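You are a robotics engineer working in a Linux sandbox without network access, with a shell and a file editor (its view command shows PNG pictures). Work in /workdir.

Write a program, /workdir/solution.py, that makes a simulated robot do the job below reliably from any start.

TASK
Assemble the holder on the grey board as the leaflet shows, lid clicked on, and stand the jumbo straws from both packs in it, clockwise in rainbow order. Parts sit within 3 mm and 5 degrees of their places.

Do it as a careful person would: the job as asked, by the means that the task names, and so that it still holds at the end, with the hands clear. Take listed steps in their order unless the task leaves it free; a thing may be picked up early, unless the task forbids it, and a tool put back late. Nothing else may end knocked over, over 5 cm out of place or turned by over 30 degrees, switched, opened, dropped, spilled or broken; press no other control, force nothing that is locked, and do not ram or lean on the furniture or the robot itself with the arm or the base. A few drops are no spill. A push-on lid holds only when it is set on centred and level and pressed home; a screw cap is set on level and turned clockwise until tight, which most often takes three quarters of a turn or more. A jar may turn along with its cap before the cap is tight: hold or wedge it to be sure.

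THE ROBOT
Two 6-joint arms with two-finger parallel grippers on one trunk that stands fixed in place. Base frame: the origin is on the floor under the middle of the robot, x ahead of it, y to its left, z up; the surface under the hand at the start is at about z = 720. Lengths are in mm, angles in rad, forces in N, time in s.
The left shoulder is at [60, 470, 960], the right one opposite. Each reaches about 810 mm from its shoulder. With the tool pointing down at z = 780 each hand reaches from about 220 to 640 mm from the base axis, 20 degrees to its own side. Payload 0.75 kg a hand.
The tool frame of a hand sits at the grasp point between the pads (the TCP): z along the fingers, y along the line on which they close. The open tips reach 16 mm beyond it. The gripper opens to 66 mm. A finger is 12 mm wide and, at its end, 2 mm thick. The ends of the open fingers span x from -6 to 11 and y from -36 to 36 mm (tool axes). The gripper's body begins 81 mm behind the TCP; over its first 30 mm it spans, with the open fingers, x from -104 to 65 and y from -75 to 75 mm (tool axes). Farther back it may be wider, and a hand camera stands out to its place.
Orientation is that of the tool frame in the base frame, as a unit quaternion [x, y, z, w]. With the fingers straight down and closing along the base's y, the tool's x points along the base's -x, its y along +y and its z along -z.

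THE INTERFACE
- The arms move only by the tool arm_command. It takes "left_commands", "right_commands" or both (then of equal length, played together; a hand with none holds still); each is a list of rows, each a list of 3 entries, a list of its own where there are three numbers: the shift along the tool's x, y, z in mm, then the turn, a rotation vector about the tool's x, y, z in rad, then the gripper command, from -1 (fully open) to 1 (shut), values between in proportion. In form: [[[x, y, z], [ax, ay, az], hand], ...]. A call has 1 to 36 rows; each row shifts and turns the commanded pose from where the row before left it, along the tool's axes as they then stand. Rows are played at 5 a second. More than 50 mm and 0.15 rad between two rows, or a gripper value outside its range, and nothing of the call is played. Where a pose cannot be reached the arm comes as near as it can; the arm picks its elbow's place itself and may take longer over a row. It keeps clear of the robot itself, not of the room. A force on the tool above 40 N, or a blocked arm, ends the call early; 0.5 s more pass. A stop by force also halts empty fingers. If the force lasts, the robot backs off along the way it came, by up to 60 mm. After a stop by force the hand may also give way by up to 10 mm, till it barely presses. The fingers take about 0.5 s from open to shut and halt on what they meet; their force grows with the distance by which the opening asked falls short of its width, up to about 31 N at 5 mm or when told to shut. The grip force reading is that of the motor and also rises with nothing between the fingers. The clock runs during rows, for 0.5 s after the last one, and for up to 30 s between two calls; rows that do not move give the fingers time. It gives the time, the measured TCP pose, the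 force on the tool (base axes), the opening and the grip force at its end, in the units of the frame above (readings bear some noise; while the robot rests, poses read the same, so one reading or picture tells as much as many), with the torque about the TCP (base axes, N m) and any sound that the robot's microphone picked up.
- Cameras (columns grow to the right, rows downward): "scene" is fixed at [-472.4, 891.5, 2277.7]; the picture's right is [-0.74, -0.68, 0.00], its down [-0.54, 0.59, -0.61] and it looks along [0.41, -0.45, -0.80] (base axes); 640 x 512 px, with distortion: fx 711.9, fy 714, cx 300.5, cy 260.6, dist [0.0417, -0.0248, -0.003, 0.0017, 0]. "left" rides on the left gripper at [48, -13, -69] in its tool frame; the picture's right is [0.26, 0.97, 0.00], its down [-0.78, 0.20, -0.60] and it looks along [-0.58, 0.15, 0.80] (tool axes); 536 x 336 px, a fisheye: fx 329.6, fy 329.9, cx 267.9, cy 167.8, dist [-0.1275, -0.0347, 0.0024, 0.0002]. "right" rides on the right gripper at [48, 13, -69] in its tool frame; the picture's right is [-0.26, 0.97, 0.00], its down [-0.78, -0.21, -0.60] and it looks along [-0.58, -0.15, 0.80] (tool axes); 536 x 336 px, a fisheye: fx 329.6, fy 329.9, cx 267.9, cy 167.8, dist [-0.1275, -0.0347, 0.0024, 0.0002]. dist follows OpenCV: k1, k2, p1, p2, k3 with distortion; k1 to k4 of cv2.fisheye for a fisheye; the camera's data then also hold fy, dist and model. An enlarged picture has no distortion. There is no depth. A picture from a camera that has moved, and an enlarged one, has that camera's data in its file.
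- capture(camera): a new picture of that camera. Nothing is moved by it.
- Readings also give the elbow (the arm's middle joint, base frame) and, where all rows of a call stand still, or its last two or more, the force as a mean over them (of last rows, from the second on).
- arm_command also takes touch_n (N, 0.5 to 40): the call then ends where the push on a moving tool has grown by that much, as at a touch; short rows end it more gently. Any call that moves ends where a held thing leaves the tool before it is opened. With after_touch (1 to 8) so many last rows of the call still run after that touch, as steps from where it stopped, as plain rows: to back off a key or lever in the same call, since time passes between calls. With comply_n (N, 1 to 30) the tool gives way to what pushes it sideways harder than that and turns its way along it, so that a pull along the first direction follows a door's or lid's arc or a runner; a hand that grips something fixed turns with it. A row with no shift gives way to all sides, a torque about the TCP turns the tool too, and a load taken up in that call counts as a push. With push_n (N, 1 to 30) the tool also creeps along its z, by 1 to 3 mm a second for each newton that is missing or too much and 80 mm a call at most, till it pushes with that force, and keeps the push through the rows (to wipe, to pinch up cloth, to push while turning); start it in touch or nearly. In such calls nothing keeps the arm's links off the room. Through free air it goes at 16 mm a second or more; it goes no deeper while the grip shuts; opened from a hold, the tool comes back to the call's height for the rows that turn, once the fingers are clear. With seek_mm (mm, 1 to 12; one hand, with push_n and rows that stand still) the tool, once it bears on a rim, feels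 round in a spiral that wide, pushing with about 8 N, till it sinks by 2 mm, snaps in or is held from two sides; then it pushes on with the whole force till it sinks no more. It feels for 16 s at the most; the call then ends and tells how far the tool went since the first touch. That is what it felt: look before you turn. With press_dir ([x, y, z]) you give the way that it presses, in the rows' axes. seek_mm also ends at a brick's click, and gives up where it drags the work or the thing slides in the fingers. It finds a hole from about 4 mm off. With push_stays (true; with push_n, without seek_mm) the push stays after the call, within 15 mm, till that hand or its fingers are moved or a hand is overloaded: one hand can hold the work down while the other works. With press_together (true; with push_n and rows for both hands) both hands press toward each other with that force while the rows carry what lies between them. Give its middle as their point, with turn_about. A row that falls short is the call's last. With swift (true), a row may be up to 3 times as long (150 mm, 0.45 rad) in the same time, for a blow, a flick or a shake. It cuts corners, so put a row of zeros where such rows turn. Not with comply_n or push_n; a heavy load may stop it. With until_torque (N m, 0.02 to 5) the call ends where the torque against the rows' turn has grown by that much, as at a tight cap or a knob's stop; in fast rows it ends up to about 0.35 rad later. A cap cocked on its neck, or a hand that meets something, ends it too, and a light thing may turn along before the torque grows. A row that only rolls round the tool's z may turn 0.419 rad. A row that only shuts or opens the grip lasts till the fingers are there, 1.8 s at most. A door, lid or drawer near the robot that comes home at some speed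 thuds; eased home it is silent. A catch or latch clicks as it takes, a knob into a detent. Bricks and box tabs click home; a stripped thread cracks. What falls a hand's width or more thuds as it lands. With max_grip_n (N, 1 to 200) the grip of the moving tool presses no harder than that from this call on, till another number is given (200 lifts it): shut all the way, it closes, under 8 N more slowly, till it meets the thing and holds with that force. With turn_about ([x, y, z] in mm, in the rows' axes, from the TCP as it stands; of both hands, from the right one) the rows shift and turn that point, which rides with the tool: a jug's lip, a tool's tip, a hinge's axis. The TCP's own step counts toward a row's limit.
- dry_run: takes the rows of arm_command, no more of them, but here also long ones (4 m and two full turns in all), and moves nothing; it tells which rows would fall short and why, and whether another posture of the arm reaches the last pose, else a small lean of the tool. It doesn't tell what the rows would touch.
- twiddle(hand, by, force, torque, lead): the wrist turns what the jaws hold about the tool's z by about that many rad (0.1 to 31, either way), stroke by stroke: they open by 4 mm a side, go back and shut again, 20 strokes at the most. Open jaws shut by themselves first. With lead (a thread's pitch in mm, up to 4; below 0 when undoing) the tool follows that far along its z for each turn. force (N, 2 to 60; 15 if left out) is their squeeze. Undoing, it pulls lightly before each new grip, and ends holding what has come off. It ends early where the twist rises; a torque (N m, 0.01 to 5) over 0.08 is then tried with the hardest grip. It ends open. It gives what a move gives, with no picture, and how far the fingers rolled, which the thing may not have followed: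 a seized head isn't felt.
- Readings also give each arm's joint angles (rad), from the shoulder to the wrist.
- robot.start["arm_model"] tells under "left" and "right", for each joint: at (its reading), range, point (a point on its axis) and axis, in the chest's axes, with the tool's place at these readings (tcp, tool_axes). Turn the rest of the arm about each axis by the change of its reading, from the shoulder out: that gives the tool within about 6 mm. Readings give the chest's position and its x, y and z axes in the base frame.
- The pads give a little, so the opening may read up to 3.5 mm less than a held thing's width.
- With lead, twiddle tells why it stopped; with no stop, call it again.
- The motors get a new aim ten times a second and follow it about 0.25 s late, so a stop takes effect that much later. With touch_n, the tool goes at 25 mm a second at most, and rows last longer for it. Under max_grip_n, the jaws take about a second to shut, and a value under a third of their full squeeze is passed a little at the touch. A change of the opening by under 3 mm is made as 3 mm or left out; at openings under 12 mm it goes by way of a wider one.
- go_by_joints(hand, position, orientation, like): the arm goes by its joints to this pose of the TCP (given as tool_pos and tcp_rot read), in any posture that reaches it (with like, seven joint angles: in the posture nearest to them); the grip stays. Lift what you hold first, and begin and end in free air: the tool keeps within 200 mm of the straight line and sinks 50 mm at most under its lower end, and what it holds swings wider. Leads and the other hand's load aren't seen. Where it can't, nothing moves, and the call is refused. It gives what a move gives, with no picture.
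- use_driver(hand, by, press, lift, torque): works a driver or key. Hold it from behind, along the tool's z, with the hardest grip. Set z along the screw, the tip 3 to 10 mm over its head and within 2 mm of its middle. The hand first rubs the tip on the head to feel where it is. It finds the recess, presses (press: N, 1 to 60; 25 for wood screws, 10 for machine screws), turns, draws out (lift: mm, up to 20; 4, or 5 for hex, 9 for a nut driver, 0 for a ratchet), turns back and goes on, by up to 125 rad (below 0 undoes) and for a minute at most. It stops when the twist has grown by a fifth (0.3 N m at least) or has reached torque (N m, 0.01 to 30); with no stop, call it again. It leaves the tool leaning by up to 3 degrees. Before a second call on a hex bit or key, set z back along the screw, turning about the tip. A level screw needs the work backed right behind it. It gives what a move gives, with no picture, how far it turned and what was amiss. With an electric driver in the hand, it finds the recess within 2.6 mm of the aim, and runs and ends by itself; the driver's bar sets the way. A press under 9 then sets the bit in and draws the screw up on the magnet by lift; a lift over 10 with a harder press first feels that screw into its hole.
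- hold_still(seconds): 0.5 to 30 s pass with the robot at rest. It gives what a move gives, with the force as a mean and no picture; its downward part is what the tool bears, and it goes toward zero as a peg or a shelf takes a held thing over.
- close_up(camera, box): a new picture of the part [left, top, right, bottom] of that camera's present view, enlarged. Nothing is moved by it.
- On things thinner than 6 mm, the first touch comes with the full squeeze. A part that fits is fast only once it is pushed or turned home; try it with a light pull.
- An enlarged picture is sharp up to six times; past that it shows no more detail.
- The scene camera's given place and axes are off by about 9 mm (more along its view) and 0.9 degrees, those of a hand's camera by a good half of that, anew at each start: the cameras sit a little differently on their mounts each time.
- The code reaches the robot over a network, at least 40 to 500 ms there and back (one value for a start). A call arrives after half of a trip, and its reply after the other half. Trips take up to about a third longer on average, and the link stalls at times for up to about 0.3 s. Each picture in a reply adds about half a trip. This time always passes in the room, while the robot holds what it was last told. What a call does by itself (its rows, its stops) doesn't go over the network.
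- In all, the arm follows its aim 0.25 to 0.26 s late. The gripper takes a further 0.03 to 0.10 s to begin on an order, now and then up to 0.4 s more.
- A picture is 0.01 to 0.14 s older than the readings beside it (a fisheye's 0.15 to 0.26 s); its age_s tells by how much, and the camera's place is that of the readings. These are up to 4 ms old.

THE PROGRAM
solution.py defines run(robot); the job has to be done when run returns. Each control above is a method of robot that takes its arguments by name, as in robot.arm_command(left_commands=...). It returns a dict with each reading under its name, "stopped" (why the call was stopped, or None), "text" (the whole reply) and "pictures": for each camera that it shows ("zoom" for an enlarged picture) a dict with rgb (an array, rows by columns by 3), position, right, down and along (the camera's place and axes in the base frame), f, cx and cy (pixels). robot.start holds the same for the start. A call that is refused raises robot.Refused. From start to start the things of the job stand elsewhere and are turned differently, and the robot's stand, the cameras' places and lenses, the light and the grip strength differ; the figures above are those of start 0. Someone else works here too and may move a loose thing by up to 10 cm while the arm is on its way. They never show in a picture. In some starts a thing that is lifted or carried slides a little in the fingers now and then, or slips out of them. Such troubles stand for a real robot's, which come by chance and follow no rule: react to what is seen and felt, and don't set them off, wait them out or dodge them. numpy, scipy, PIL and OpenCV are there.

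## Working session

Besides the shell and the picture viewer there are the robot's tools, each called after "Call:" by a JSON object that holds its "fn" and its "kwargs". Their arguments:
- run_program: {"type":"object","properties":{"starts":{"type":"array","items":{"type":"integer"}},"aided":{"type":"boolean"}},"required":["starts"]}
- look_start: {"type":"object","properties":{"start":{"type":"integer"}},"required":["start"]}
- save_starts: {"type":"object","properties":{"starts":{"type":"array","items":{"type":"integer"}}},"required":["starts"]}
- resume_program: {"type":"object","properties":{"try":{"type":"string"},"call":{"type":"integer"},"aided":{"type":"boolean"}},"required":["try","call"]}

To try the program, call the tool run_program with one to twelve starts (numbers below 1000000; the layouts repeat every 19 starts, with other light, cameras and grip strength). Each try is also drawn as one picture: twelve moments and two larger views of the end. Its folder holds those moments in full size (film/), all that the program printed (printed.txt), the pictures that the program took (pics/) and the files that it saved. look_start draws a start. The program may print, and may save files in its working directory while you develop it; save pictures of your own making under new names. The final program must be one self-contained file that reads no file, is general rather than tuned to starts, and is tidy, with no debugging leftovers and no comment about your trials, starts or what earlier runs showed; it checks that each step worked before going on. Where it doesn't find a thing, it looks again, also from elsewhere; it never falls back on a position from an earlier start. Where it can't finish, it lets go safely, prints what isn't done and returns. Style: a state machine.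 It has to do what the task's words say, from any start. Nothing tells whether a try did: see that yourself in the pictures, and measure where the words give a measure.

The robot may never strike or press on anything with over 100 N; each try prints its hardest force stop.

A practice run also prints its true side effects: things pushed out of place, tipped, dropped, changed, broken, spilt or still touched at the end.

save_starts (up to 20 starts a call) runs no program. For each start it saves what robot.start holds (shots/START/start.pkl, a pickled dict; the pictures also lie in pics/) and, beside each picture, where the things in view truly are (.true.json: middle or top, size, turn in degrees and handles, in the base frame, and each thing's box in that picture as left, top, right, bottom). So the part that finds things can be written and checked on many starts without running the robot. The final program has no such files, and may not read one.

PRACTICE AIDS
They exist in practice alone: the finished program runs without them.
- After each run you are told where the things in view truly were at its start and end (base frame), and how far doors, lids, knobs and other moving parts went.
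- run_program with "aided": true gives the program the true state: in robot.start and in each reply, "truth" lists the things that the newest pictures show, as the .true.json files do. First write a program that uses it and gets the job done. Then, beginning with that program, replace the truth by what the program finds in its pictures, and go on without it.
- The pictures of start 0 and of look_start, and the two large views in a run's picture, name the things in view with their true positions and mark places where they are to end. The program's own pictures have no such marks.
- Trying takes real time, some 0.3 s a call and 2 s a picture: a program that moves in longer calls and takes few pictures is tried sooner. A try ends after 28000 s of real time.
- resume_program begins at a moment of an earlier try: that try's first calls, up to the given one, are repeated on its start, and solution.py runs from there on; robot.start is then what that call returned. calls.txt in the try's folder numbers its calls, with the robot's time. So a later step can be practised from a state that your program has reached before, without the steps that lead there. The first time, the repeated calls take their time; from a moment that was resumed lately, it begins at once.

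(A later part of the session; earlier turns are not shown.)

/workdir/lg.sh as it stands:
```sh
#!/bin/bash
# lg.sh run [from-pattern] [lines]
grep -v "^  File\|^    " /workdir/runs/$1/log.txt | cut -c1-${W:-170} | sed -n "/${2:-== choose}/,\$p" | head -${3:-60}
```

```bash
cd /workdir; cat src/b_arm.py src/e_plan.py
```

```text
# -------------------------------------------------------------------- arms

FULL_OPENING = 66.0
# An arm's reading errors: joint offsets, give per N m of load, camera turn and camera shift.
ERROR_SPREAD = np.array([0.02, 0.02, 0.02, 0.04, 0.04, 0.04] + [4e-4, 6e-4, 6e-4, 3e-3, 3e-3, 1e-4]
                        + [0.007] * 3 + [4.0] * 3)
# How far a joint trails its command: per N m of load, and to either side by friction.
SAG = np.array([0, 2.1, 1.1, 10, 10, 0]) * 1e-3
DRAG = np.array([1.5, 1.0, 5.0, 1.5, 1.5, 0]) * 1e-3
DRAG_PER_LOAD = np.array([0, 1.25, 0, 0, 0, 0]) * 1e-3
SOFTNESS = np.array([3.7, 3.7, 3.7, 12, 12, 12]) * 1e-3    # rad per N m that a joint presses with


class Setback(Exception):
    """A step did not work out."""


def camera_pose(picture):
    u, _, vt = np.linalg.svd(np.array([picture["right"], picture["down"], picture["along"]]).T)
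    return pose(u @ vt, picture["position"])


def hand_balls(sign, opening):
    """Balls (x, y, z, radius in the tool frame) that fill the fingers, the hand and its camera."""
    back, across, side = grid([2, 9, 17, 26, 37, 49, 62], [-1, 0, 1], [-1, 1])
    half, radius = np.minimum(6 + 0.39 * back, 30), np.minimum(1 + 0.18 * back, 12)
    fingers = np.c_[across * (half - radius), side * (opening / 2 + radius), 16 - back, radius]
    rail = np.stack(grid([-15, 15], np.linspace(-62, 62, 7), [-86], [16]), -1)
    wrist = np.stack(grid([0], [0], [-115, -145, -175, -205], [36]), -1)
    return np.r_[fingers, rail, wrist, [[51, -13 * sign, -80, 21], [-58, 0, -118, 32], [-86, 0, -118, 32]]]


class Arm:
    """One arm: true poses from its readings, and moves that allow for sag and friction."""

    def __init__(self, robot, side):
        start = robot.start
        self.robot, self.side, self.sign = robot, side, 1 if side == "left" else -1
        self.shoulder = np.add(start["arm_model"][side]["point"][1], start["chest position"])
        self.errors = np.zeros(len(ERROR_SPREAD))
        self.read(start)
        self.lens = start["pictures"][side]
        self.mount = invert(chain(self.shoulder, self.q)[0]) @ camera_pose(self.lens)
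        # The commanded joint angles, the side to which friction holds each joint back,
        # and what the joints trailed by beyond that.
        self.aim, self.lean, self.spare = self.q.copy(), np.zeros(6), np.zeros(6)
        self.other, self.jaws, self.heard = None, -1.0, ""
        self.held, self.hold = None, None    # the part in the fingers, and its pose in the tool frame

    def read(self, reply):
        turn = Rotation.from_quat(reply[self.side + "_tcp_rot"]).as_matrix()
        self.q = solve_joints(self.shoulder, pose(turn, reply[self.side + "_tool_pos"]))
        self.opening = reply[self.side + "_opening"]

    def call(self, control, **arguments):
        """Use a control of the robot. Both arms are read anew, since their joints creep."""
        reply = getattr(self.robot, control)(**arguments)
        self.read(reply)
        self.other.read(reply)
        self.heard += str(reply.get("heard") or "")
        return reply

    def tool(self, q=None, errors=None):
        """The true tool pose at the joint readings q (by default the present ones)."""
        q, e = self.q if q is None else q, self.errors if errors is None else errors
        return chain(self.shoulder, q + e[..., :6] + e[..., 6:12] * gravity_load(q))[0]

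    def eye(self, errors=None):
        """The camera's true pose in the tool frame."""
        return self.mount @ twist((self.errors if errors is None else errors)[..., 12:])

    def joints_for(self, T):
        """The joint readings at which the tool truly is at T; NaN where it cannot be."""
        q = solve_joints(self.shoulder, T)
        q = q - self.errors[:6] - self.errors[6:12] * gravity_load(q)
        return np.where(((q > WORK_LOW) & (q < WORK_HIGH)).all(-1, keepdims=True), q, np.nan)

    @staticmethod
    def strain(q):
        """0 where there is ample room to work round these joint readings, 1 at the limits."""
        room = np.minimum(q - WORK_LOW, WORK_HIGH - q) / np.array([0.2, 0.2, 0.4, 0.3, 0.35, 0.2])
        return np.nan_to_num(np.maximum(1 - room.min(-1), 0), nan=np.inf)

    def balls(self, q, opening=None, loaded=True):
        """Middles and radii of balls that fill the arm and what it holds."""
        balls = hand_balls(self.sign, self.opening if opening is None else opening)
        if loaded and self.held:
            balls = np.r_[balls, np.c_[apply(self.hold, self.held.balls[:, :3]), self.held.balls[:, 3]]]
        T, _, places = chain(self.shoulder, q + self.errors[:6])
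        shares = np.array([[0.5, 0.5, 0], [0.25, 0.75, 0]] + [[0, 1 - s, s] for s in np.linspace(0, 0.9, 7)])
        links = shares @ places[..., 1:4, :]
        return np.concatenate([apply(T, balls[:, :3]), links], -2), np.r_[balls[:, 3], np.full(len(shares), 42)]

    def behind_fingers(self, rays):
        """Which rays, given in the camera's frame, meet the hand's own fingers."""
        eye = self.eye()
        rays, blocked = rays @ eye[:3, :3].T, np.zeros(rays.shape[:-1], bool)
        for z in np.linspace(-50, 18, 18):
            p = eye[:3, 3] + rays * ((z - eye[2, 3]) / np.maximum(rays[..., 2:], 1e-3))
            taper, out = 0.39 * (18 - z), np.abs(p[..., 1]) - self.opening / 2
            blocked |= (np.abs(p[..., 0]) < 7 + taper) & (out > -1.5) & (out < 4 + taper)
        return blocked

    @staticmethod
    def lag(q, lean):
        load = gravity_load(q)
        return lean * (DRAG + DRAG_PER_LOAD * np.abs(load)) - SAG * load

    def send(self, rows, **options):
        for first in range(0, len(rows), 36):
            stopped = self.call("arm_command", **{self.side + "_commands": rows[first:first + 36]},
                                **options)["stopped"]
            if stopped:
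                self.take_up_aim()
                raise Setback(f"the {self.side} arm {stopped}")

    def rows_to(self, aims, pace):
        """Rows through these commanded joint angles, at most pace mm each."""
        rows, last = [], chain(self.shoulder, self.aim)[0]
        for T in chain(self.shoulder, np.asarray(aims))[0]:
            for step in blend(last, T, pace, 0.14):
                x = untwist(invert(last) @ step)
                rows.append([x[3:].tolist(), x[:3].tolist(), self.jaws])
                last = step
        self.aim = np.array(aims[-1])
        return rows

    def follow(self, path):
        """Go through joint readings; small steps build on the lag that the last move left."""
        if not np.isfinite(path).all():
            raise Setback(f"a pose is out of the {self.side} arm's reach")
        aims, last = [], self.q
        for q in path:
            self.lean = np.clip(self.lean + (q - last) / 0.002, -1, 1)
            self.spare = self.spare * np.exp(-np.abs(q - last).max() / 0.3)
            aims.append(q + self.lag(q, self.lean) + self.spare)
            last = q
        self.send(self.rows_to(aims, 45.0))
        self.spare = self.aim - self.q - self.lag(self.q, self.lean)

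    def line(self, T, pace=10.0):
        """Move the tool to T along a straight line, by pace mm a row."""
        self.follow(self.joints_for(blend(self.tool(), T, pace)))

    def press(self, newtons):
        """Press down by so much more, and no harder to any side."""
        T, axes, places = chain(self.shoulder, self.q)
        torques = (np.cross(T[:3, 3] - places, -1e-3 * newtons * UP) * axes).sum(-1)
        self.send(self.rows_to([self.aim + SOFTNESS * torques], 3.0))

    def settle(self, target, point=(0, 0, 0), within=(0.6, 0.6, 0.6), tries=8):
        """Shift the tool until one of its points is at target; True if it got there."""
        for _ in range(tries):
            T = self.tool()
            miss = target - apply(T, point)
            if (np.abs(miss) < within).all():
                return True
            self.line(shifted(T, np.where(np.abs(miss) > np.divide(within, 2), miss, 0)))
        return bool((np.abs(target - apply(self.tool(), point)) < within).all())

    def take_up_aim(self):
        """Aim at where the arm is by an absolute command, so that rows build on a known pose."""
        self.lean, self.spare = np.zeros(6), np.zeros(6)
        self.aim = self.q + self.lag(self.q, self.lean)
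        T = chain(self.shoulder, self.aim)[0]
        self.call("go_by_joints", hand=self.side, position=T[:3, 3].tolist(),
                  orientation=Rotation.from_matrix(T[:3, :3]).as_quat().tolist())

    def set_jaws(self, width, rows=3, **options):
        self.jaws = 1 - 2 * width / FULL_OPENING
        self.send([[[0, 0, 0], [0, 0, 0], self.jaws]] * rows, **options)

    def grips(self, part):
        return abs(self.opening - part.width + 1) < 4.5

    def look(self, points, margin=8):
        """An enlarged picture of the part of the hand camera's view that holds these points."""
        X = apply(invert(self.tool() @ self.eye()), points)
        off_axis = np.minimum(np.arctan2(np.hypot(X[:, 0], X[:, 1]), X[:, 2]), 1.0)
        radius = off_axis * np.polyval([*self.lens["dist"][::-1], 1], off_axis ** 2)
        pixels = unit(X[:, :2]) * (self.lens["f"] * radius)[:, None] + [self.lens["cx"], self.lens["cy"]]
        size = np.array(self.lens["rgb"].shape[1::-1])
        low, high = np.clip(pixels.min(0) - margin, 0, size), np.clip(pixels.max(0) + margin, 0, size)
        side = int(np.clip((high - low).max(), 80, size[1]))
        corner = np.clip((low + high - side) / 2, 0, size - side).astype(int)
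        self.call("hold_still", seconds=0.8)    # pictures are a little older than their readings
        reply = self.robot.close_up(camera=self.side, box=[*corner.tolist(), *(corner + side).tolist()])
        return View(self, reply["pictures"]["zoom"])


# ------------------------------------------------- keeping clear and looking

JOINT_COST = np.array([1.0, 1.0, 1.0, 0.5, 0.5, 0.4])


def joint_line(a, b, step=0.05):
    count = 1 + int(np.linalg.norm((b - a) * JOINT_COST) / step)
    return np.linspace(a, b, count + 1)[1:]


class Room:
    """The arms and all that they must keep clear of."""

    def __init__(self, arms, things):
        self.arms, self.things, self.chance = arms, things, np.random.default_rng(0)
        self.margin = 45.0    # less once the arms are calibrated
        self.variety = 0.0    # how much chance counts in the choice of a view
        self.robot = [block(pose(), (-400, -640, 0), (170, 640, 835)),
                      block(pose(), (-200, -130, 0), (90, 130, 2000))]
        self.robot += [drum(upright(*arm.shoulder), 75, -200, -30) for arm in arms]
        self.keep_above(990.0)

    def keep_above(self, height):
        """Take the table to be this high: things that are not found yet may stand on it."""
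        self.table = block(pose(), (0, -2000, 0), (2000, 2000, height))

    def solids(self, ignore=()):
        """What stands in the room, but for the things to ignore ("table" may be one of them)."""
        away = [*ignore, *(arm.held for arm in self.arms)]
        return self.robot + [self.table] * ("table" not in away) + [
            solid for thing in self.things if thing.T is not None and thing not in away
            for solid in thing.solids()]

    def gap(self, points, ignore=()):
        return np.min([solid.distance(points) for solid in self.solids(ignore)], axis=0)

    @staticmethod
    def gap_to(arm, points, loaded=True):
        middles, radii = arm.balls(arm.q, loaded=loaded)
        return (cdist(points.reshape(-1, 3), middles) - radii).min(1).reshape(points.shape[:-1])

    def clearance(self, arm, q, ignore=(), **shape):
        """The arm's least distance from anything at joint readings q; -inf where q is NaN."""
        valid = np.isfinite(q).all(-1)
        clearance = np.full(valid.shape, -np.inf)
        if valid.any():
            middles, radii = arm.balls(q[valid], **shape)
            gap = self.gap(middles, ignore)
            if arm.other not in ignore:
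                gap = np.minimum(gap, self.gap_to(arm.other, middles) - 20)
            clearance[valid] = (gap - radii).min(-1)
        return clearance

    def route(self, arm, goal):
        """Joint readings at which a short free way to the goal bends, and the goal."""
        ends = np.array([arm.q, goal])
        room_at_ends = self.clearance(arm, ends)

        def free(a, b):
            q = joint_line(a, b, 0.03)
            near = room_at_ends - 3 + 60 * cdist(q * JOINT_COST, ends * JOINT_COST)
            return (self.clearance(arm, q) > np.minimum(near.min(1), self.margin)).all()

        if free(arm.q, goal):
            return [goal]
        raised = [arm.joints_for(shifted(T, rise * UP - back * T[:3, 2]))
                  for T in arm.tool(ends) for rise, back in ((60, 0), (130, 0), (0, 80), (100, 100))]
        for scatter in (0.25, 0.4, 0.6):
            between = arm.q + self.chance.random((250, 1)) * (goal - arm.q)
            nodes = np.r_[raised, arm.joints_for(arm.tool(
                between + scatter * self.chance.normal(size=between.shape)))]
            nodes = np.r_[ends, nodes[self.clearance(arm, nodes) > self.margin][:60]]
            lengths, passed = cdist(nodes * JOINT_COST, nodes * JOINT_COST) + 0.2, {}
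            for _ in range(150):
                before, way = dijkstra(lengths, indices=1, return_predecessors=True)[1], [0]
                while before[way[-1]] >= 0:
                    way.append(before[way[-1]])
                if len(way) == 1:
                    break
                for i, j in zip(way, way[1:]):
                    if not passed.setdefault((i, j), (i, j) in passed or free(nodes[i], nodes[j])):
                        lengths[i, j] = lengths[j, i] = 0
                        break
                else:
                    return nodes[way[1:]]
        raise Setback(f"the {arm.side} arm finds no free way")

    def go(self, arm, goal):
        if not np.isfinite(goal).all():
            raise Setback(f"a pose is out of the {arm.side} arm's reach")
        for q in self.route(arm, goal):
            arm.follow(joint_line(arm.q, q))

    def park(self, arm):
        goal = arm.joints_for(pose(tool_axes(0.0, 0.0), [330, 400 * arm.sign, 1080]))
        if np.abs(goal - arm.q).max() > 0.1:
            self.go(arm, goal)

    def back_off(self, arm):
        """Raise a hand that is among the things until it is clear of them, as far as it can reach."""
        if self.clearance(arm, arm.q) < self.margin:
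            T = arm.tool()
            q = arm.joints_for(np.array([shifted(T, rise * UP) for rise in range(10, 170, 10)]))
            q = q[np.isfinite(np.cumsum(q.sum(1)))]
            clear = (self.clearance(arm, q) > 3) & (np.arange(len(q)) >= 4)
            if len(q):
                arm.follow(q[:clear.argmax() + 1] if clear.any() else q)

    def watch(self, arm, points, distances, slopes, ignore=(), avoid=(), prefer=None):
        """Bring the hand's camera to where it sees the points best.

        slopes: degrees by which it may look down. avoid: camera poses whose direction it should
        not repeat. prefer: a further cost of the joint readings and camera poses."""
        heading, slope, roll, distance = grid(np.arange(24) * np.pi / 12, np.radians(slopes),
                                              np.arange(12) * np.pi / 6, distances)
        axes = spin(2, heading) @ spin(1, np.pi / 2 + slope) @ spin(2, roll)
        cams = pose(axes, (points.min(0) + points.max(0)) / 2 - distance[:, None] * axes[..., 2])
        q = arm.joints_for(cams @ invert(arm.eye()))
        keep = (arm.strain(q) < 0.65) & (self.clearance(arm, q) > self.margin + 8)
        if not keep.any():
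            raise Setback(f"the {arm.side} arm finds no place to look from")
        q, cams = q[keep], cams[keep]
        X = apply(invert(cams), points)
        seen = (np.abs(X[..., :2]) < 0.48 * X[..., 2:]).all(-1) & ~arm.behind_fingers(X)
        eyes, which = np.unique(cams[:, :3, 3].round(), axis=0, return_inverse=True)
        steps = np.r_[8:100:7, 110:260:25][:, None]
        sights = points[:, None] + steps * unit(eyes[:, None] - points)[:, :, None]
        gap = np.minimum(self.gap(sights, (*ignore, "table")), self.gap_to(arm.other, sights, False))
        seen &= (gap.min(-1) > 0)[which]
        cost = 8 * (1 - seen.mean(1)) + 0.5 * np.linalg.norm((q - arm.q) * JOINT_COST, axis=1)
        for cam in avoid:
            cost += 8 * np.clip((cams[:, :3, 2] @ cam[:3, 2] - 0.55) / 0.45, 0, 1)
        cost += self.variety * self.chance.random(len(eyes))[which]
        self.go(arm, q[np.argmin(cost + (prefer(q, cams) if prefer else 0))])


# ------------------------------------------------------------- calibration

class Calibration:
    """The arms' reading errors and the places of resting things, fitted to all sightings."""

    def __init__(self, arms):
        self.arms, self.sightings = arms, []

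    def add(self, thing, view, fit):
        """Take in a sighting; its doubt is that of the picture and of the play in the arm."""
        seen = invert(view.cam) @ fit.T
        play = np.array([untwist(invert(seen) @ twist(x) @ seen)
                         for x in np.diag([0.002] * 3 + [0.4] * 3)])
        doubt = np.linalg.inv(fit.weight / 4 + 1e-4 * np.eye(6)) + play.T @ play
        self.sightings.append([view.arm, thing, view.q, seen, np.linalg.cholesky(np.linalg.inv(doubt)).T])
        if thing.T is None:
            thing.T = thing.at_rest(fit.T)
        if self.solve()[-1] > 3:
            # The thing has been moved: the earlier sightings belong to its earlier place.
            earlier = copy.copy(thing)
            for sighting in self.sightings[:-1]:
                sighting[1] = earlier if sighting[1] is thing else sighting[1]
            thing.T = thing.at_rest(fit.T)
            self.solve()

    def solve(self):
        """Update arms and things. Gives each sighting's misfit, in standard deviations."""
        things = list(dict.fromkeys(sighting[1] for sighting in self.sightings))
        side = np.array([self.arms.index(sighting[0]) for sighting in self.sightings])
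        which = np.array([things.index(sighting[1]) for sighting in self.sightings])
        q, seen, whiten = (np.array([sighting[k] for sighting in self.sightings]) for k in (2, 3, 4))
        heights, count = np.array([thing.height for thing in things]), 2 * len(ERROR_SPREAD)

        def unpack(x):
            px, py, yaw = x[count:].reshape(-1, 3).T
            return x[:count].reshape(2, -1) * ERROR_SPREAD, upright(px, py, heights, yaw)

        def misfits(x):
            errors, places = unpack(x)
            cams = np.zeros_like(seen)
            for k, arm in enumerate(self.arms):
                cams[side == k] = arm.tool(q[side == k], errors[k]) @ arm.eye(errors[k])
            return (whiten @ untwist(invert(cams @ seen) @ places[which])[..., None])[..., 0]

        def residuals(x):
            misfit = misfits(x)
            softened = misfit / (1 + (misfit ** 2).mean(1, keepdims=True) / 4) ** 0.25
            return np.r_[softened.ravel(), x[:count], 1e-2 * (x[count:] - start[count:])]

        start = np.r_[np.ravel([arm.errors / ERROR_SPREAD for arm in self.arms]),
                      np.ravel([[*thing.T[:2, 3], heading_of(thing.T[:3, 0])] for thing in things])]
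        x = least_squares(residuals, start, x_scale="jac", max_nfev=25).x
        errors, places = unpack(x)
        for arm, error in zip(self.arms, errors):
            arm.errors = error
        for thing, T in zip(things, places):
            thing.T = T
        return np.sqrt((misfits(x) ** 2).mean(1))
```

```bash
cd /workdir; cat exp/wrap.py exp/mvs.py; ls runs/019_start9 | head -20; ls runs/019_start9 | wc -l
```

```text
# ======== development only ========
import pickle, time, os, traceback, functools
np.set_printoptions(precision=1, suppress=True, linewidth=200)
DEV = dict(n=0, last=None, t0=time.time(), calls=0, log=open('log.txt', 'w'), job=None, ims={})
def say(*a):
    print(f"[{DEV['calls']}]", *a, file=DEV['log'], flush=True)
def pstr(T):
    return f"{T[:3,3]} r{np.degrees(log_rot(T[:3,:3]))}"
_vinit = View.__init__
def vinit(self, arm, picture):
    other = arm.other; _vinit(self, arm, picture); DEV['n'] += 1; self.n = DEV['n']; self.picture = picture
    self.im = np.clip(picture['rgb'][..., ::-1] * 1.3, 0, 255).astype('u1').copy()
    cs, _ = cv2.findContours((self.free > .5).astype('u1'), cv2.RETR_LIST, cv2.CHAIN_APPROX_NONE); cv2.drawContours(self.im, cs, -1, (0, 128, 255), 1)
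    cv2.imwrite(f'o{self.n:03d}.jpg', self.im)
    self.meta = dict(side=arm.side, q=self.q, errors=arm.errors.copy(), opening=arm.opening, oq=other.q.copy(), oerr=other.errors.copy(), oopen=other.opening, f=self.f, centre=self.centre, call=DEV['calls'], cam=self.cam.copy())
    DEV['ims'][self.n] = self.meta
View.__init__ = vinit
def overlay(view, model, T, cyl=(), colour=(255, 0, 255), text=''):
    M = invert(view.cam) @ T
    for P, t, c in model(invert(M)[:3, 3]):
        if len(P):
            P = P[~hidden(apply(T, P), view.cam[:3, 3], cyl)]
            for u in view.pixels(apply(M, P)):
                if np.abs(u).max() < 5000: cv2.circle(view.im, tuple(int(round(x * 16)) for x in u), 12, colour, -1, cv2.LINE_AA, 4)
    view.row = getattr(view, 'row', 0) + 16
    cv2.putText(view.im, f'{view.n} {text}', (4, view.row), 0, .5, (0, 255, 255), 1)
    cv2.imwrite(f'o{view.n:03d}.jpg', view.im)
_finit = Fit.__init__
def finit(self, views, model, guess, spread, cylinders=(), reach=4.0):
    _finit(self, views, model, guess, spread, cylinders, reach); DEV['last'] = self; self.args = views, model, guess, cylinders
    caller = traceback.extract_stack(limit=2)[0].name
    if caller not in ('spot', 'track'):
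        say(f'  fit/{caller} v{[v.n for v in views]} share {self.share:.2f} n {self.count} off {untwist(invert(guess) @ self.T) * [57.3,57.3,57.3,1,1,1]}' + (f' doubt {self.doubt(DEV["job"].part.tip):.2f}' if caller == 'fuse' else ''))
        if len(views) == 1: overlay(views[0], model, self.T, cylinders, (255, 255, 0), f'{caller} {self.share:.2f}')
Fit.__init__ = finit
_spot = Thing.spot
def spot(self, view, guess, reach, spread, cylinders=()):
    DEV['last'] = None; f = _spot(self, view, guess, reach, spread, cylinders); l = DEV['last']
    view.meta.setdefault('spots', []).append((self.name, guess, reach, spread, cylinders))
    if l is None: say(f'  v{view.n} {view.arm.side} {self.name}: no sweep hit'); overlay(view, self.outline, guess, cylinders, (0, 0, 255), self.name + ' none')
    else:
        say(f"  v{view.n} {view.arm.side} {self.name}: {'ok' if f else 'BAD'} share {l.share:.2f} n {l.count} at {l.T[:3,3]} off {untwist(invert(guess) @ l.T) * [57.3,57.3,57.3,1,1,1]}")
        overlay(view, self.edges, l.T, cylinders, (255, 0, 255) if f else (0, 0, 255), f'{self.name} {l.share:.2f}')
    return f
Thing.spot = spot
_track = Thing.track
def track(self, view, guesses, reach, spread, cylinders=()):
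    t = time.time(); f = _track(self, view, guesses, reach, spread, cylinders); l = DEV['last']; guess = guesses[len(guesses) // 2]
    view.meta.setdefault('tracks', []).append((self.name, guesses, reach, spread, cylinders))
    say(f"  v{view.n} {view.arm.side} track {self.name[:14]}: {'ok' if f else 'BAD'} share {l.share:.2f} n {l.count} at {l.T[:3,3]} off {untwist(invert(guess) @ l.T) * [57.3,57.3,57.3,1,1,1]} {time.time() - t:.1f}s")
    overlay(view, self.edges, l.T, cylinders, (255, 0, 255) if f else (0, 0, 255), f'{self.name[:14]} {l.share:.2f}')
    return f
Thing.track = track
_solve = Calibration.solve
def solve(self):
    m = _solve(self); DEV['misfit'] = m
    if m[-1] > 2: say('  misfit', m)
    return m
Calibration.solve = solve
_sinit = Setback.__init__
def sinit(self, *a):
    _sinit(self, *a); say('  SETBACK', *a)
Setback.__init__ = sinit
_settle = Arm.settle
def settle(self, target, point=(0, 0, 0), *a, **k):
    n = DEV['calls']; m0 = target - apply(self.tool(), point); r = _settle(self, target, point, *a, **k)
    say(f"  settle {r} in {DEV['calls'] - n}: {m0} -> {target - apply(self.tool(), point)}"); return r
Arm.settle = settle
_send = Arm.send
MOVES = []
def send(self, rows, **o):
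    q0 = self.q.copy()
    try: _send(self, rows, **o)
    finally:
        r = DEV['reply']
        MOVES.append(dict(call=DEV['calls'], side=self.side, q0=q0, q=self.q.copy(), aim=self.aim.copy(), lean=self.lean.copy(), rows=len(rows), o=o, open=self.opening, held=self.held and self.held.name,
                          F=r[self.side + '_contact_force'], M=r[self.side + '_torque'], grip=r[self.side + '_finger_force'], T=self.tool()))
Arm.send = send
import io, zlib, base64
class Pk(pickle.Pickler):
    def persistent_id(s, o):
        if isinstance(o, Spy): return 'robot'
        if isinstance(o, type) and globals().get(o.__name__) is o and o.__module__ == __name__: return 'class ' + o.__name__
        if isinstance(o, np.ndarray) and o.dtype == np.uint8 and o.ndim == 3: return 'img %d %d' % o.shape[:2]
class Upk(pickle.Unpickler):
    def persistent_load(s, i):
        return s.robot if i == 'robot' else globals()[i[6:]] if i.startswith('class') else np.zeros((*map(int, i.split()[1:]), 3), 'u1')
def dump(job, name):
    b = io.BytesIO(); Pk(b).dump((job, name, DEV['calls'])); open(f"state_{DEV['calls']:04d}_{name}.pkl", 'wb').write(zlib.compress(b.getvalue()))
def undump(data, robot):
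    u = Upk(io.BytesIO(zlib.decompress(data))); u.robot = robot; return u.load()
RESUME = None
STATE_SKIP = {'run', 'stops', 'next_hole', 'check_hold', 'plan_part_grip', 'tick_off'}
def wrap_state(name, fn):
    @functools.wraps(fn)
    def inner(self):
        say(f"== {name} {self.part.name if self.part else ''} t={time.time() - DEV['t0']:.0f}")
        if name != 'survey': dump(self, name)
        r = fn(self)
        if name == 'align': say('  hold', pstr(self.arm.hold), 'open', self.arm.opening)
        if name == 'calibrate':
            say('misfits', DEV['misfit']); [say(a.side, a.errors / ERROR_SPREAD) for a in self.arms]
            [say(t.name, pstr(t.T), getattr(t, 'slots', '')) for t in self.room.things]
        return r
    return inner
_init = Job.__init__
_first = list(vars(Job)).index('survey')
for _n, _f in list(vars(Job).items())[_first:]:
    if hasattr(_f, '__code__') and _f.__code__.co_argcount == 1 and _n not in STATE_SKIP:
        setattr(Job, _n, wrap_state(_n, _f))
class Spy:
    def __init__(s, r): s.r, s.start, s.Refused = r, r.start, r.Refused
    def __reduce__(s): return (str, ('robot',))
    def __getattr__(s, name):
        f = getattr(s.r, name)
        def call(**k):
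            r = DEV['reply'] = f(**k); DEV['calls'] += 1
            if r.get('stopped'): say('  STOP', name, r['stopped'])
            for l in r['text'].split('\n'):
                if 'sound' in l or 'heard' in l or 'short' in l: say('  TEXT', l[:200])
            return r
        return call
def run(robot):
    try:
        if RESUME:
            job, name, DEV['calls'] = undump(base64.b64decode(RESUME), Spy(robot)); DEV['job'] = job
            if 'on_resume' in globals(): name = on_resume(job, name) or name
            job.run(getattr(job, name))
        else:
            job = DEV['job'] = Job(Spy(robot)); job.run()
    except Exception:
        say(traceback.format_exc()); print(traceback.format_exc()[-300:])
    pickle.dump(DEV['ims'], open('views.pkl', 'wb')); pickle.dump(MOVES, open('moves.pkl', 'wb'))
    print('calls', DEV['calls'], 'pictures', DEV['n'], 'time', round(time.time() - DEV['t0']))
import pickle,sys,numpy as np
np.set_printoptions(precision=1,suppress=True,linewidth=200)
M=pickle.load(open(f'/workdir/runs/{sys.argv[1]}/moves.pkl','rb'))
for m in M:
    if int(sys.argv[2])<=m['call']<=int(sys.argv[3]): print(m['call'],m['side'][0],m['rows'],m['T'][:3,3],'F',np.array(m['F']),'lag',(m['aim']-m['q'])*1000,'op',round(m['open'],1))
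calls.txt
film
film.png
log.txt
moves.pkl
o001.jpg
o002.jpg
o003.jpg
o004.jpg
o005.jpg
o006.jpg
o007.jpg
o008.jpg
o009.jpg
o010.jpg
o011.jpg
o012.jpg
o013.jpg
o014.jpg
o015.jpg
255
```

```bash
cd /workdir; for r in 4 8 9 10 11 16 17; do echo "--- $r"; grep -n "SETBACK\|STOP\|pack: \(ok\|BAD\)\|== slide" runs/019_start$r/log.txt | awk '/SETBACK|STOP|slide/ || 1' | cut -c1-150 | awk -F'off' '{ if ($0 ~ /pack: ok/) { split($2,a,/[][ ]+/); if (a[5]*a[5]+a[6]*a[6] > 16) print $0 } else print $0 }' | sed -n 1,14p; done
```

```text
--- 4
21:[65]   v19 left left pack: ok share 1.00 n 459 at [555.  184.1 737.4] off [ -0.2  -0.1  -0.6 -27.5 -26.4   0.4]
31:[96]   v29 right right pack: ok share 1.00 n 465 at [ 556.  -302.2  737.9] off [ 0.5 -0.1  1.8 -7.4 28.4  0.9]
78:[160]   SETBACK the lid is no longer where it was
128:[236]   SETBACK the fingers do not get to the red straw of the left pack
201:[337]   SETBACK the red straw of the right pack does not go into its hole
234:[375] == slide_pack orange straw of the left pack t=761
283:[453] == slide_pack orange straw of the right pack t=913
293:[475]   v85 right right pack: ok share 0.85 n 335 at [ 506.4 -326.9  736.5] off [-0.3 -0.4 -4.4 -0.   5.7 -0.5]
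546:[824]   SETBACK the blue straw of the right pack is not seen clearly in the fingers
561:[842]   SETBACK the blue straw of the right pack is not seen clearly in the fingers
577:[863]   SETBACK the blue straw of the right pack is not seen clearly in the fingers
592:[881]   SETBACK the blue straw of the right pack is not seen clearly in the fingers
603:[895]   STOP arm_command stopped in row 11 (right hand): the held thing left the tool; the commanded pose is now the measured one
605:[896]   SETBACK the left arm stopped in row 11 (right hand): the held thing left the tool; the commanded pose is now the measured one
--- 8
21:[66]   v19 left left pack: ok share 0.98 n 458 at [384.9 368.2 735.4] off [-0.2  0.1 -6.  11.9 25.8 -1.6]
31:[97]   v29 right right pack: ok share 0.99 n 463 at [ 469.8 -168.4  736.8] off [ 0.6 -0.2  1.4  3.1 60.6 -0.2]
177:[294]   SETBACK the red straw of the right pack does not go into its hole
247:[379] == slide_pack orange straw of the right pack t=806
257:[399]   v78 right right pack: ok share 0.92 n 334 at [ 392.6 -205.   736.8] off [-0.2 -0.5 -3.7  6.1  2.2 -0.2]
477:[674]   v121 right track right pack: BAD share 0.00 n 0 at [ 404.  -210.7  743.2] off [ 0.   0.   0.  10.   9.7  6.2] 0.1s
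480:[683]   v124 right right pack: ok share 0.49 n 67 at [367.4  50.8 737.2] off [   0.    -0.    -9.9 -147.3  -53.2    0.2]
482:[686]   v125 right track right pack: BAD share 0.29 n 64 at [362.9  45.7 737.2] off [-0.  -0.  -0.2  4.1 -5.4  0.2] 0.1s
483:[689]   v126 right right pack: BAD share 0.42 n 90 at [274.2  28.8 735.9] off [ -0.   -0.1  -0.2   2.5 -95.7  -1.1]
485:[695]   v128 right right pack: BAD share 0.39 n 53 at [384.8  52.4 736.8] off [ -0.    0.  -22.7 121.3 -89.3  -0.2]
486:[698]   v129 right right pack: BAD share 0.43 n 92 at [314.7  33.3 739.8] off [ -0.1  -0.2  -0.3 158.4  -5.1   2.8]
487:[701]   v130 right right pack: BAD share 0.42 n 92 at [316.1  33.2 740.5] off [ -0.1  -0.2  -0.4  39.4 102.8   3.5]
488:[704]   v131 right right pack: BAD share 0.42 n 92 at [315.9  33.8 739.1] off [   0.    -0.1   -0.2 -113.2   52.7    2.1]
489:[707]   v132 right right pack: ok share 0.66 n 68 at [362.4  49.5 737.5] off [   0.    -0.     0.  -151.7  -55.2    0.5]
--- 9
21:[65]   v19 left left pack: ok share 0.99 n 463 at [370.6 266.4 736.7] off [  0.4  -0.6   9.7   8.5 -30.3  -0.3]
31:[97]   v29 right right pack: ok share 1.00 n 467 at [ 313.7 -280.3  735.8] off [ -0.4   0.7  20.5  20.  -29.3  -1.2]
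69:[145]   SETBACK the insert is not seen clearly in the fingers
88:[166]   SETBACK the insert is not seen clearly in the fingers
229:[342] == slide_pack orange straw of the left pack t=804
239:[363]   v76 left left pack: ok share 0.74 n 274 at [339.3 266.5 736.3] off [ 0.1 -0.3  5.7 -1.  -5.9 -0.7]
427:[599] == slide_pack green straw of the right pack t=1294
437:[618]   v115 right right pack: ok share 0.75 n 208 at [ 336.2 -273.2  736.2] off [  0.2  -0.3  11.4   2.9 -11.2  -0.8]
474:[661]   v122 left track left pack: BAD share 0.00 n 0 at [335.4 260.5 735.4] off [ 0.   0.   0.  -6.5  3.8 -1.6] 0.1s
480:[679]   v128 left left pack: ok share 0.59 n 128 at [318.5  10.1 737.9] off [  -0.1    0.1   28.4 -121.6  -52.9    0.9]
483:[682]   SETBACK there is no room to draw the blue straw of the left pack
489:[687]   SETBACK there is no room to draw the blue straw of the left pack
495:[692]   SETBACK there is no room to draw the blue straw of the left pack
499:[697]   v132 left left pack: BAD share 0.45 n 76 at [318.   14.5 738.5] off [-0.1 -0.   0.1  0.4 -0.5  1.5]
--- 10
24:[71]   v21 left left pack: ok share 1.00 n 466 at [364.8 335.3 737. ] off [  1.2  -0.1   8.1 -13.  -52.2  -0. ]
34:[102]   v31 right right pack: ok share 0.98 n 457 at [ 387.2 -133.   734. ] off [ -0.3  -0.   -4.6 -38.7  74.1  -3. ]
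149:[263]   SETBACK the red straw of the left pack does not go into its hole
218:[345] == slide_pack orange straw of the left pack t=755
228:[364]   v77 left left pack: ok share 0.87 n 350 at [312.2 350.6 735.7] off [ 0.6 -0.4 -3.9 -2.4  5.5 -1.3]
255:[399]   SETBACK the orange straw of the left pack does not go into its hole
285:[430] == slide_pack orange straw of the right pack t=944
295:[450]   v89 right right pack: ok share 0.92 n 346 at [ 324.7 -161.6  734.5] off [-0.6 -0.6  2.1 -1.7 -5.2 -2.5]
444:[632] == slide_pack green straw of the right pack t=1303
454:[650]   v120 right right pack: ok share 0.75 n 185 at [ 356.9 -165.6  734.8] off [-0.7 -0.  -2.7  3.9  6.4 -2.2]
556:[776]   SETBACK the blue straw of the right pack does not go into its hole
--- 11
21:[64]   v19 left left pack: ok share 1.00 n 466 at [376.6 234.3 737.9] off [ -0.    0.2  19.4 -13.9 -55.3   0.9]
31:[96]   v29 right right pack: ok share 1.00 n 467 at [ 362.2 -248.2  736.5] off [  0.   -0.   -0.8 -24.1  42.   -0.5]
69:[144]   SETBACK the insert is not seen clearly in the fingers
88:[164]   SETBACK the insert is not seen clearly in the fingers
135:[226]   SETBACK the lid is not seen clearly in the fingers
154:[247]   SETBACK the lid is not seen clearly in the fingers
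259:[370] == slide_pack orange straw of the left pack t=873
307:[435] == slide_pack orange straw of the right pack t=1004
437:[603]   STOP arm_command stopped in row 13 (left hand): the force on the tool passed its limit at 40 N (the readings are from after the stop); the
438:[604]   SETBACK the left arm stopped in row 13 (left hand): the force on the tool passed its limit at 40 N (the readings are from after the stop);
440:[605]   STOP arm_command stopped in row 5 (left hand): the force on the tool passed its limit at 52 N (the readings are from after the stop); the 
441:[606]   SETBACK the left arm stopped in row 5 (left hand): the force on the tool passed its limit at 52 N (the readings are from after the stop); 
456:[624]   SETBACK the green straw of the left pack is not seen clearly in the fingers
472:[644]   SETBACK the green straw of the left pack is not seen clearly in the fingers
--- 16
21:[66]   v19 left left pack: ok share 0.98 n 456 at [383.6 206.5 735.1] off [ -0.4   1.   14.   13.4 -64.9  -1.9]
31:[97]   v29 right right pack: ok share 0.99 n 460 at [ 343.3 -301.3  735.9] off [  0.1  -0.1  -7.8 -24.6  21.8  -1.1]
167:[299]   SETBACK the lid is no longer where it was
200:[332] == slide_pack orange straw of the left pack t=727
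210:[350]   v71 left left pack: ok share 0.72 n 287 at [332.8 238.8 735.7] off [ 0.8 -0.5  5.6 -3.7 -5.6 -1.3]
248:[401] == slide_pack orange straw of the right pack t=882
458:[670]   v120 left track left pack: BAD share 0.00 n 0 at [345.1 239.7 734. ] off [  0.    0.    0.    3.5 -13.9  -3. ] 0.1s
466:[691]   SETBACK the left pack is not to be seen
471:[696]   v128 left track left pack: BAD share 0.00 n 0 at [320.3 230.9 738.4] off [ 0.   0.   0.  -5.8 10.7  1.4] 0.1s
479:[717]   SETBACK the left pack is not to be seen
484:[722]   v136 left track left pack: BAD share 0.00 n 0 at [336.5 234.9 734.9] off [ 0.   0.   0.  -1.5 -5.4 -2.1] 0.1s
492:[743]   SETBACK the left pack is not to be seen
497:[748]   v144 left track left pack: BAD share 0.00 n 0 at [330.4 227.5 732.9] off [ 0.   0.   0.  -9.   0.6 -4.1] 0.1s
505:[769]   SETBACK the left pack is not to be seen
--- 17
21:[66]   v19 left left pack: ok share 1.00 n 466 at [520.6 281.6 737. ] off [  0.1  -0.   12.5   3.1 -35.5  -0. ]
31:[98]   v29 right right pack: ok share 1.00 n 466 at [ 530.3 -248.1  736.8] off [ 0.3  0.  -5.3  5.8 46.2 -0.2]
81:[167]   STOP arm_command stopped in row 5 (left hand): the held thing left the tool; the commanded pose is now the measured one
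82:[168]   SETBACK the left arm stopped in row 5 (left hand): the held thing left the tool; the commanded pose is now the measured one
173:[294]   SETBACK the lid is no longer where it was
203:[329] == slide_pack orange straw of the left pack t=658
240:[383]   SETBACK the orange straw of the left pack does not go into its hole
270:[414] == slide_pack orange straw of the right pack t=829
414:[617]   SETBACK the lid is no longer where it was
537:[768]   SETBACK the blue straw of the right pack is not seen clearly in the fingers
552:[790]   SETBACK the blue straw of the right pack is not seen clearly in the fingers
568:[814]   SETBACK the blue straw of the right pack is not seen clearly in the fingers
583:[837]   SETBACK the blue straw of the right pack is not seen clearly in the fingers
599:[856]   SETBACK the blue straw of the right pack is not seen clearly in the fingers
```

View /workdir/runs/019_start9/film.png

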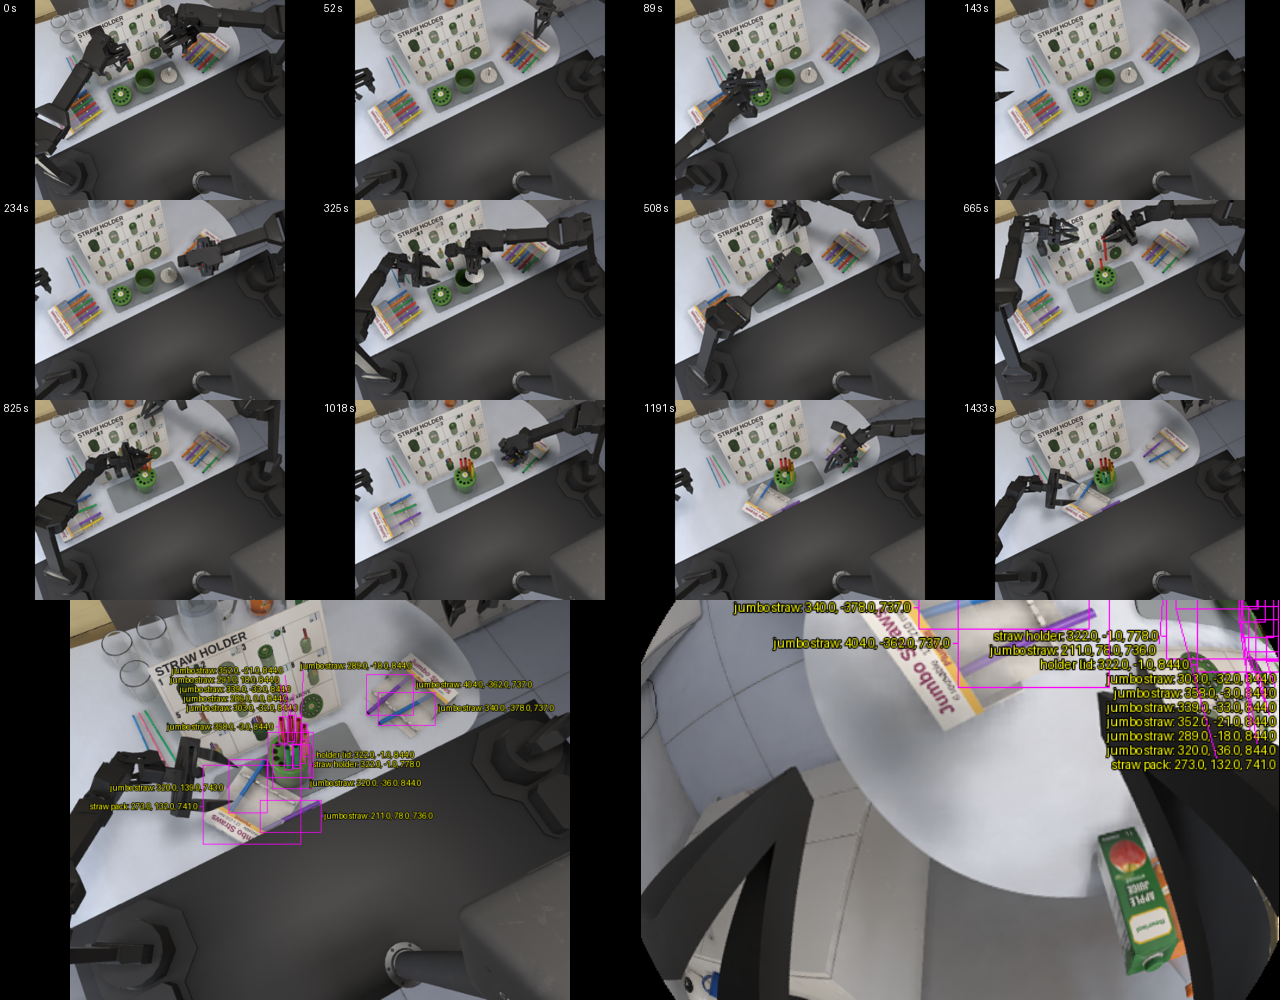

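```bash
cd /workdir; ./lg.sh 019_start9 "== draw_straw green straw of the left" 32; ls runs/019_start9/state_05* | tail -12; python exp/mvs.py 019_start9 545 575
```

```text
[548] == draw_straw green straw of the left pack t=1206
[551]   v105 left left pack: ok share 0.81 n 222 at [338.9 267.2 736.2] off [-0.1 -0.3  0.1  0.3 -0.9 -0.8]
[551]   fit/straw_in_pack v[105] share 0.97 n 76 off [-5.4 -0.  -0.  -0.  -2.6 -3.5]
[554]   fit/straw_in_pack v[106] share 0.71 n 56 off [-5.4 -0.  -0.  -0.1 -1.4 -0.1]
[557]   settle True in 1: [ 2.1  0.4 -1. ] -> [ 1.2 -0.3  1.3]
[559]   settle True in 1: [-1.6  0.4 -0.2] -> [-0.1  0.3  0.5]
[561]   settle True in 1: [ 1.5 -0.3 -0.4] -> [-0.2 -0.6  0.4]
[563]   settle True in 0: [ 0.7 -0.4  0.7] -> [ 0.7 -0.4  0.7]
[564]   settle True in 0: [-1.6 -0.  -1.3] -> [-1.6 -0.  -1.3]
[565]   settle True in 0: [ 0.5  0.  -0.8] -> [ 0.5  0.  -0.8]
[566]   settle True in 0: [1.3 0.2 0.4] -> [1.3 0.2 0.4]
[567]   settle True in 0: [0.9 0.2 0. ] -> [0.9 0.2 0. ]
[568] == carry green straw of the left pack t=1232
[570] == align green straw of the left pack t=1242
[573]   v107 right track lid: ok share 0.93 n 164 at [323.6  -0.8 846.1] off [ 0.   0.  -0.2 -0.4  0.  -0.4] 0.1s
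[573]   v107 right track green straw of: ok share 0.91 n 114 at [ 278.8   -1.  1087.7] off [-1.   1.1 -0.   0.1  1.7  1.2] 0.1s
[576]   v108 right track lid: ok share 0.92 n 146 at [323.6  -1.4 846.9] off [-0.1 -0.   0.4  0.6  0.   0.4] 0.1s
[576]   v108 right track green straw of: ok share 0.98 n 123 at [ 277.8   -1.2 1092. ] off [-1.6 -1.1  0.  -0.6  0.8 -2.2] 0.1s
[576]   fit/fuse v[107, 108] share 0.95 n 237 off [ 0.   0.  -0.  -0.2 -0.   1.1] doubt 0.35
[579]   v109 right track lid: ok share 0.92 n 159 at [323.8  -0.6 846.2] off [ 0.1 -0.   0.2 -0.1  0.2 -0.3] 0.1s
[579]   v109 right track green straw of: ok share 0.98 n 123 at [ 276.3   -2.8 1081.6] off [-1.6  2.1  0.  -2.6  1.   8.8] 0.1s
[579]   fit/fuse v[107, 108, 109] share 0.95 n 354 off [-0.  -0.  -0.   0.  -0.   0.6] doubt 0.36
[579]   hold [14.2 -0.5  3.1] r[ 103.1    0.9 -147.3] open 10.9
[579] == straighten green straw of the left pack t=1260
[580]   settle True in 0: [-0.1  0.7 -0.8] -> [-0.1  0.7 -0.8]
[580] == stand_straw green straw of the left pack t=1261
[582]   settle True in 1: [ 2.6  0.3 -0.8] -> [-0.  -0.9  0.8]
[584]   v110 right track lid: ok share 0.89 n 126 at [324.2  -0.2 846. ] off [ 0.1 -0.1  0.4 -0.6  0.6 -0.5] 0.1s
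[584]   fit/stand_straw v[110] share 0.91 n 114 off [ 0.5  0.4  0.  -1.4  0.1  0.1]
[585]   settle True in 1: [ 1.3 -1.1 -1.4] -> [ 0.4 -0.2 -1.8]
[586]   settle True in 0: [ 0.   1.2 -1.5] -> [ 0.   1.2 -1.5]
[587]   settle True in 0: [ 0.2  1.5 -0.8] -> [ 0.2  1.5 -0.8]
runs/019_start9/state_0525_stand_straw.pkl
runs/019_start9/state_0542_check_straw.pkl
runs/019_start9/state_0548_choose.pkl
runs/019_start9/state_0548_draw_straw.pkl
runs/019_start9/state_0568_carry.pkl
runs/019_start9/state_0570_align.pkl
runs/019_start9/state_0579_straighten.pkl
runs/019_start9/state_0580_stand_straw.pkl
runs/019_start9/state_0593_check_straw.pkl
runs/019_start9/state_0595_choose.pkl
runs/019_start9/state_0595_draw_straw.pkl
runs/019_start9/state_0599_slide_pack.pkl
545 r 24 [ 331.1 -398.6 1079. ] F [ 0.8 -0.4 -3.7] lag [ -3.6 -20.6  -7.6  -3.6   2.6  -5. ] op 66.0
546 l 20 [ 398.7   67.3 1049.1] F [-4.9  3.  -0.8] lag [  2.4  -3.8 -18.4  -8.4  -0.7  -4.1] op 65.5
549 l 14 [356.8 238.7 899.1] F [ 5.  -4.3 -1.8] lag [ -1.5 -20.4  -2.    7.1  -7.1   0.6] op 65.5
552 l 8 [345.2 270.1 803.3] F [ 0.2 -0.3  2.6] lag [ 2.5 -1.2  2.2 15.4 -7.2 -2.1] op 65.5
555 l 1 [343.6 271.2 801.8] F [-0.9  0.   0.8] lag [ 4.3 -1.5 -5.4 12.3 -1.9  0.2] op 23.5
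556 l 4 [345.5 271.5 765.2] F [-1.4  1.8  2.9] lag [ 10.1   0.8  -8.4  11.8 -10.1   1.2] op 23.5
557 l 1 [346.4 272.2 762.9] F [-3.7  2.5  2.1] lag [ 10.8  -2.  -12.8  11.6  -9.    2.8] op 23.5
558 l 2 [349.5 277.  749.4] F [ 0.7 -1.   2.5] lag [ 7.7 -2.7  0.6  8.  -5.5 -1.3] op 23.5
559 l 1 [348.  277.1 748.7] F [ 3.6 -1.7  0. ] lag [  5.8 -16.9   0.8   5.5  -3.7   2.5] op 23.5
560 l 2 [346.4 279.7 743.9] F [0.  0.2 2. ] lag [10.  -3.2 -1.4  6.9 -7.3  3.9] op 23.5
561 l 1 [348.1 280.  743.1] F [-3.   2.6  2.1] lag [  8.1  -4.9 -11.6   8.   -2.9   0.3] op 23.5
562 l 1 [348.9 279.8 743.2] F [-1.3  1.1  2.2] lag [  7.1  -5.  -10.1   7.5  -2.1  -0.4] op 10.9
563 l 1 [348.1 280.2 745.5] F [-0.2 -0.6 -4.2] lag [  6.7 -29.   -6.8  12.   -5.8  -2.4] op 10.9
564 l 5 [349.5 253.8 747.6] F [-3.7  3.7  3. ] lag [-0.3 -5.5 -6.3  7.6 -5.7  0.6] op 10.9
565 l 5 [346.4 227.7 747. ] F [-3.9  4.5  2.8] lag [ -0.5  -1.7 -10.5   7.5  -1.1  -5. ] op 10.9
566 l 5 [344.7 201.5 745.8] F [-3.3  3.2  1.4] lag [  1.9  -3.4 -12.    5.7   0.6  -2.5] op 10.9
567 l 5 [344.1 175.5 746.2] F [-2.8  4.5  0.7] lag [  4.1  -5.3 -10.7   1.8  -1.5  -0.6] op 10.9
568 l 6 [344.3 174.6 794.7] F [ 0.9 -3.  -4.1] lag [  6.9 -34.   -5.2   3.    1.1   5.6] op 10.9
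569 l 8 [340.2  51.4 931.5] F [ 0.7 -1.  -3. ] lag [  3.7 -37.2 -12.4  -5.3  -4.5   4.3] op 10.9
570 l 17 [ 277.4    4.6 1074.5] F [ 5.5 -5.  -0.3] lag [  5.5 -33.6   7.4 -11.    3.9  13. ] op 11.1
571 r 12 [ 216.8 -181.8 1117.5] F [3.7 1.6 2.5] lag [  4.4 -14.7   3.7  12.  -12.9  -4. ] op 66.0
574 r 21 [ 427.8 -201.8 1085.5] F [-0.7 -0.6  1.4] lag [ 0.9 -3.6 -0.4 14.4 -3.2  3.2] op 66.0
```

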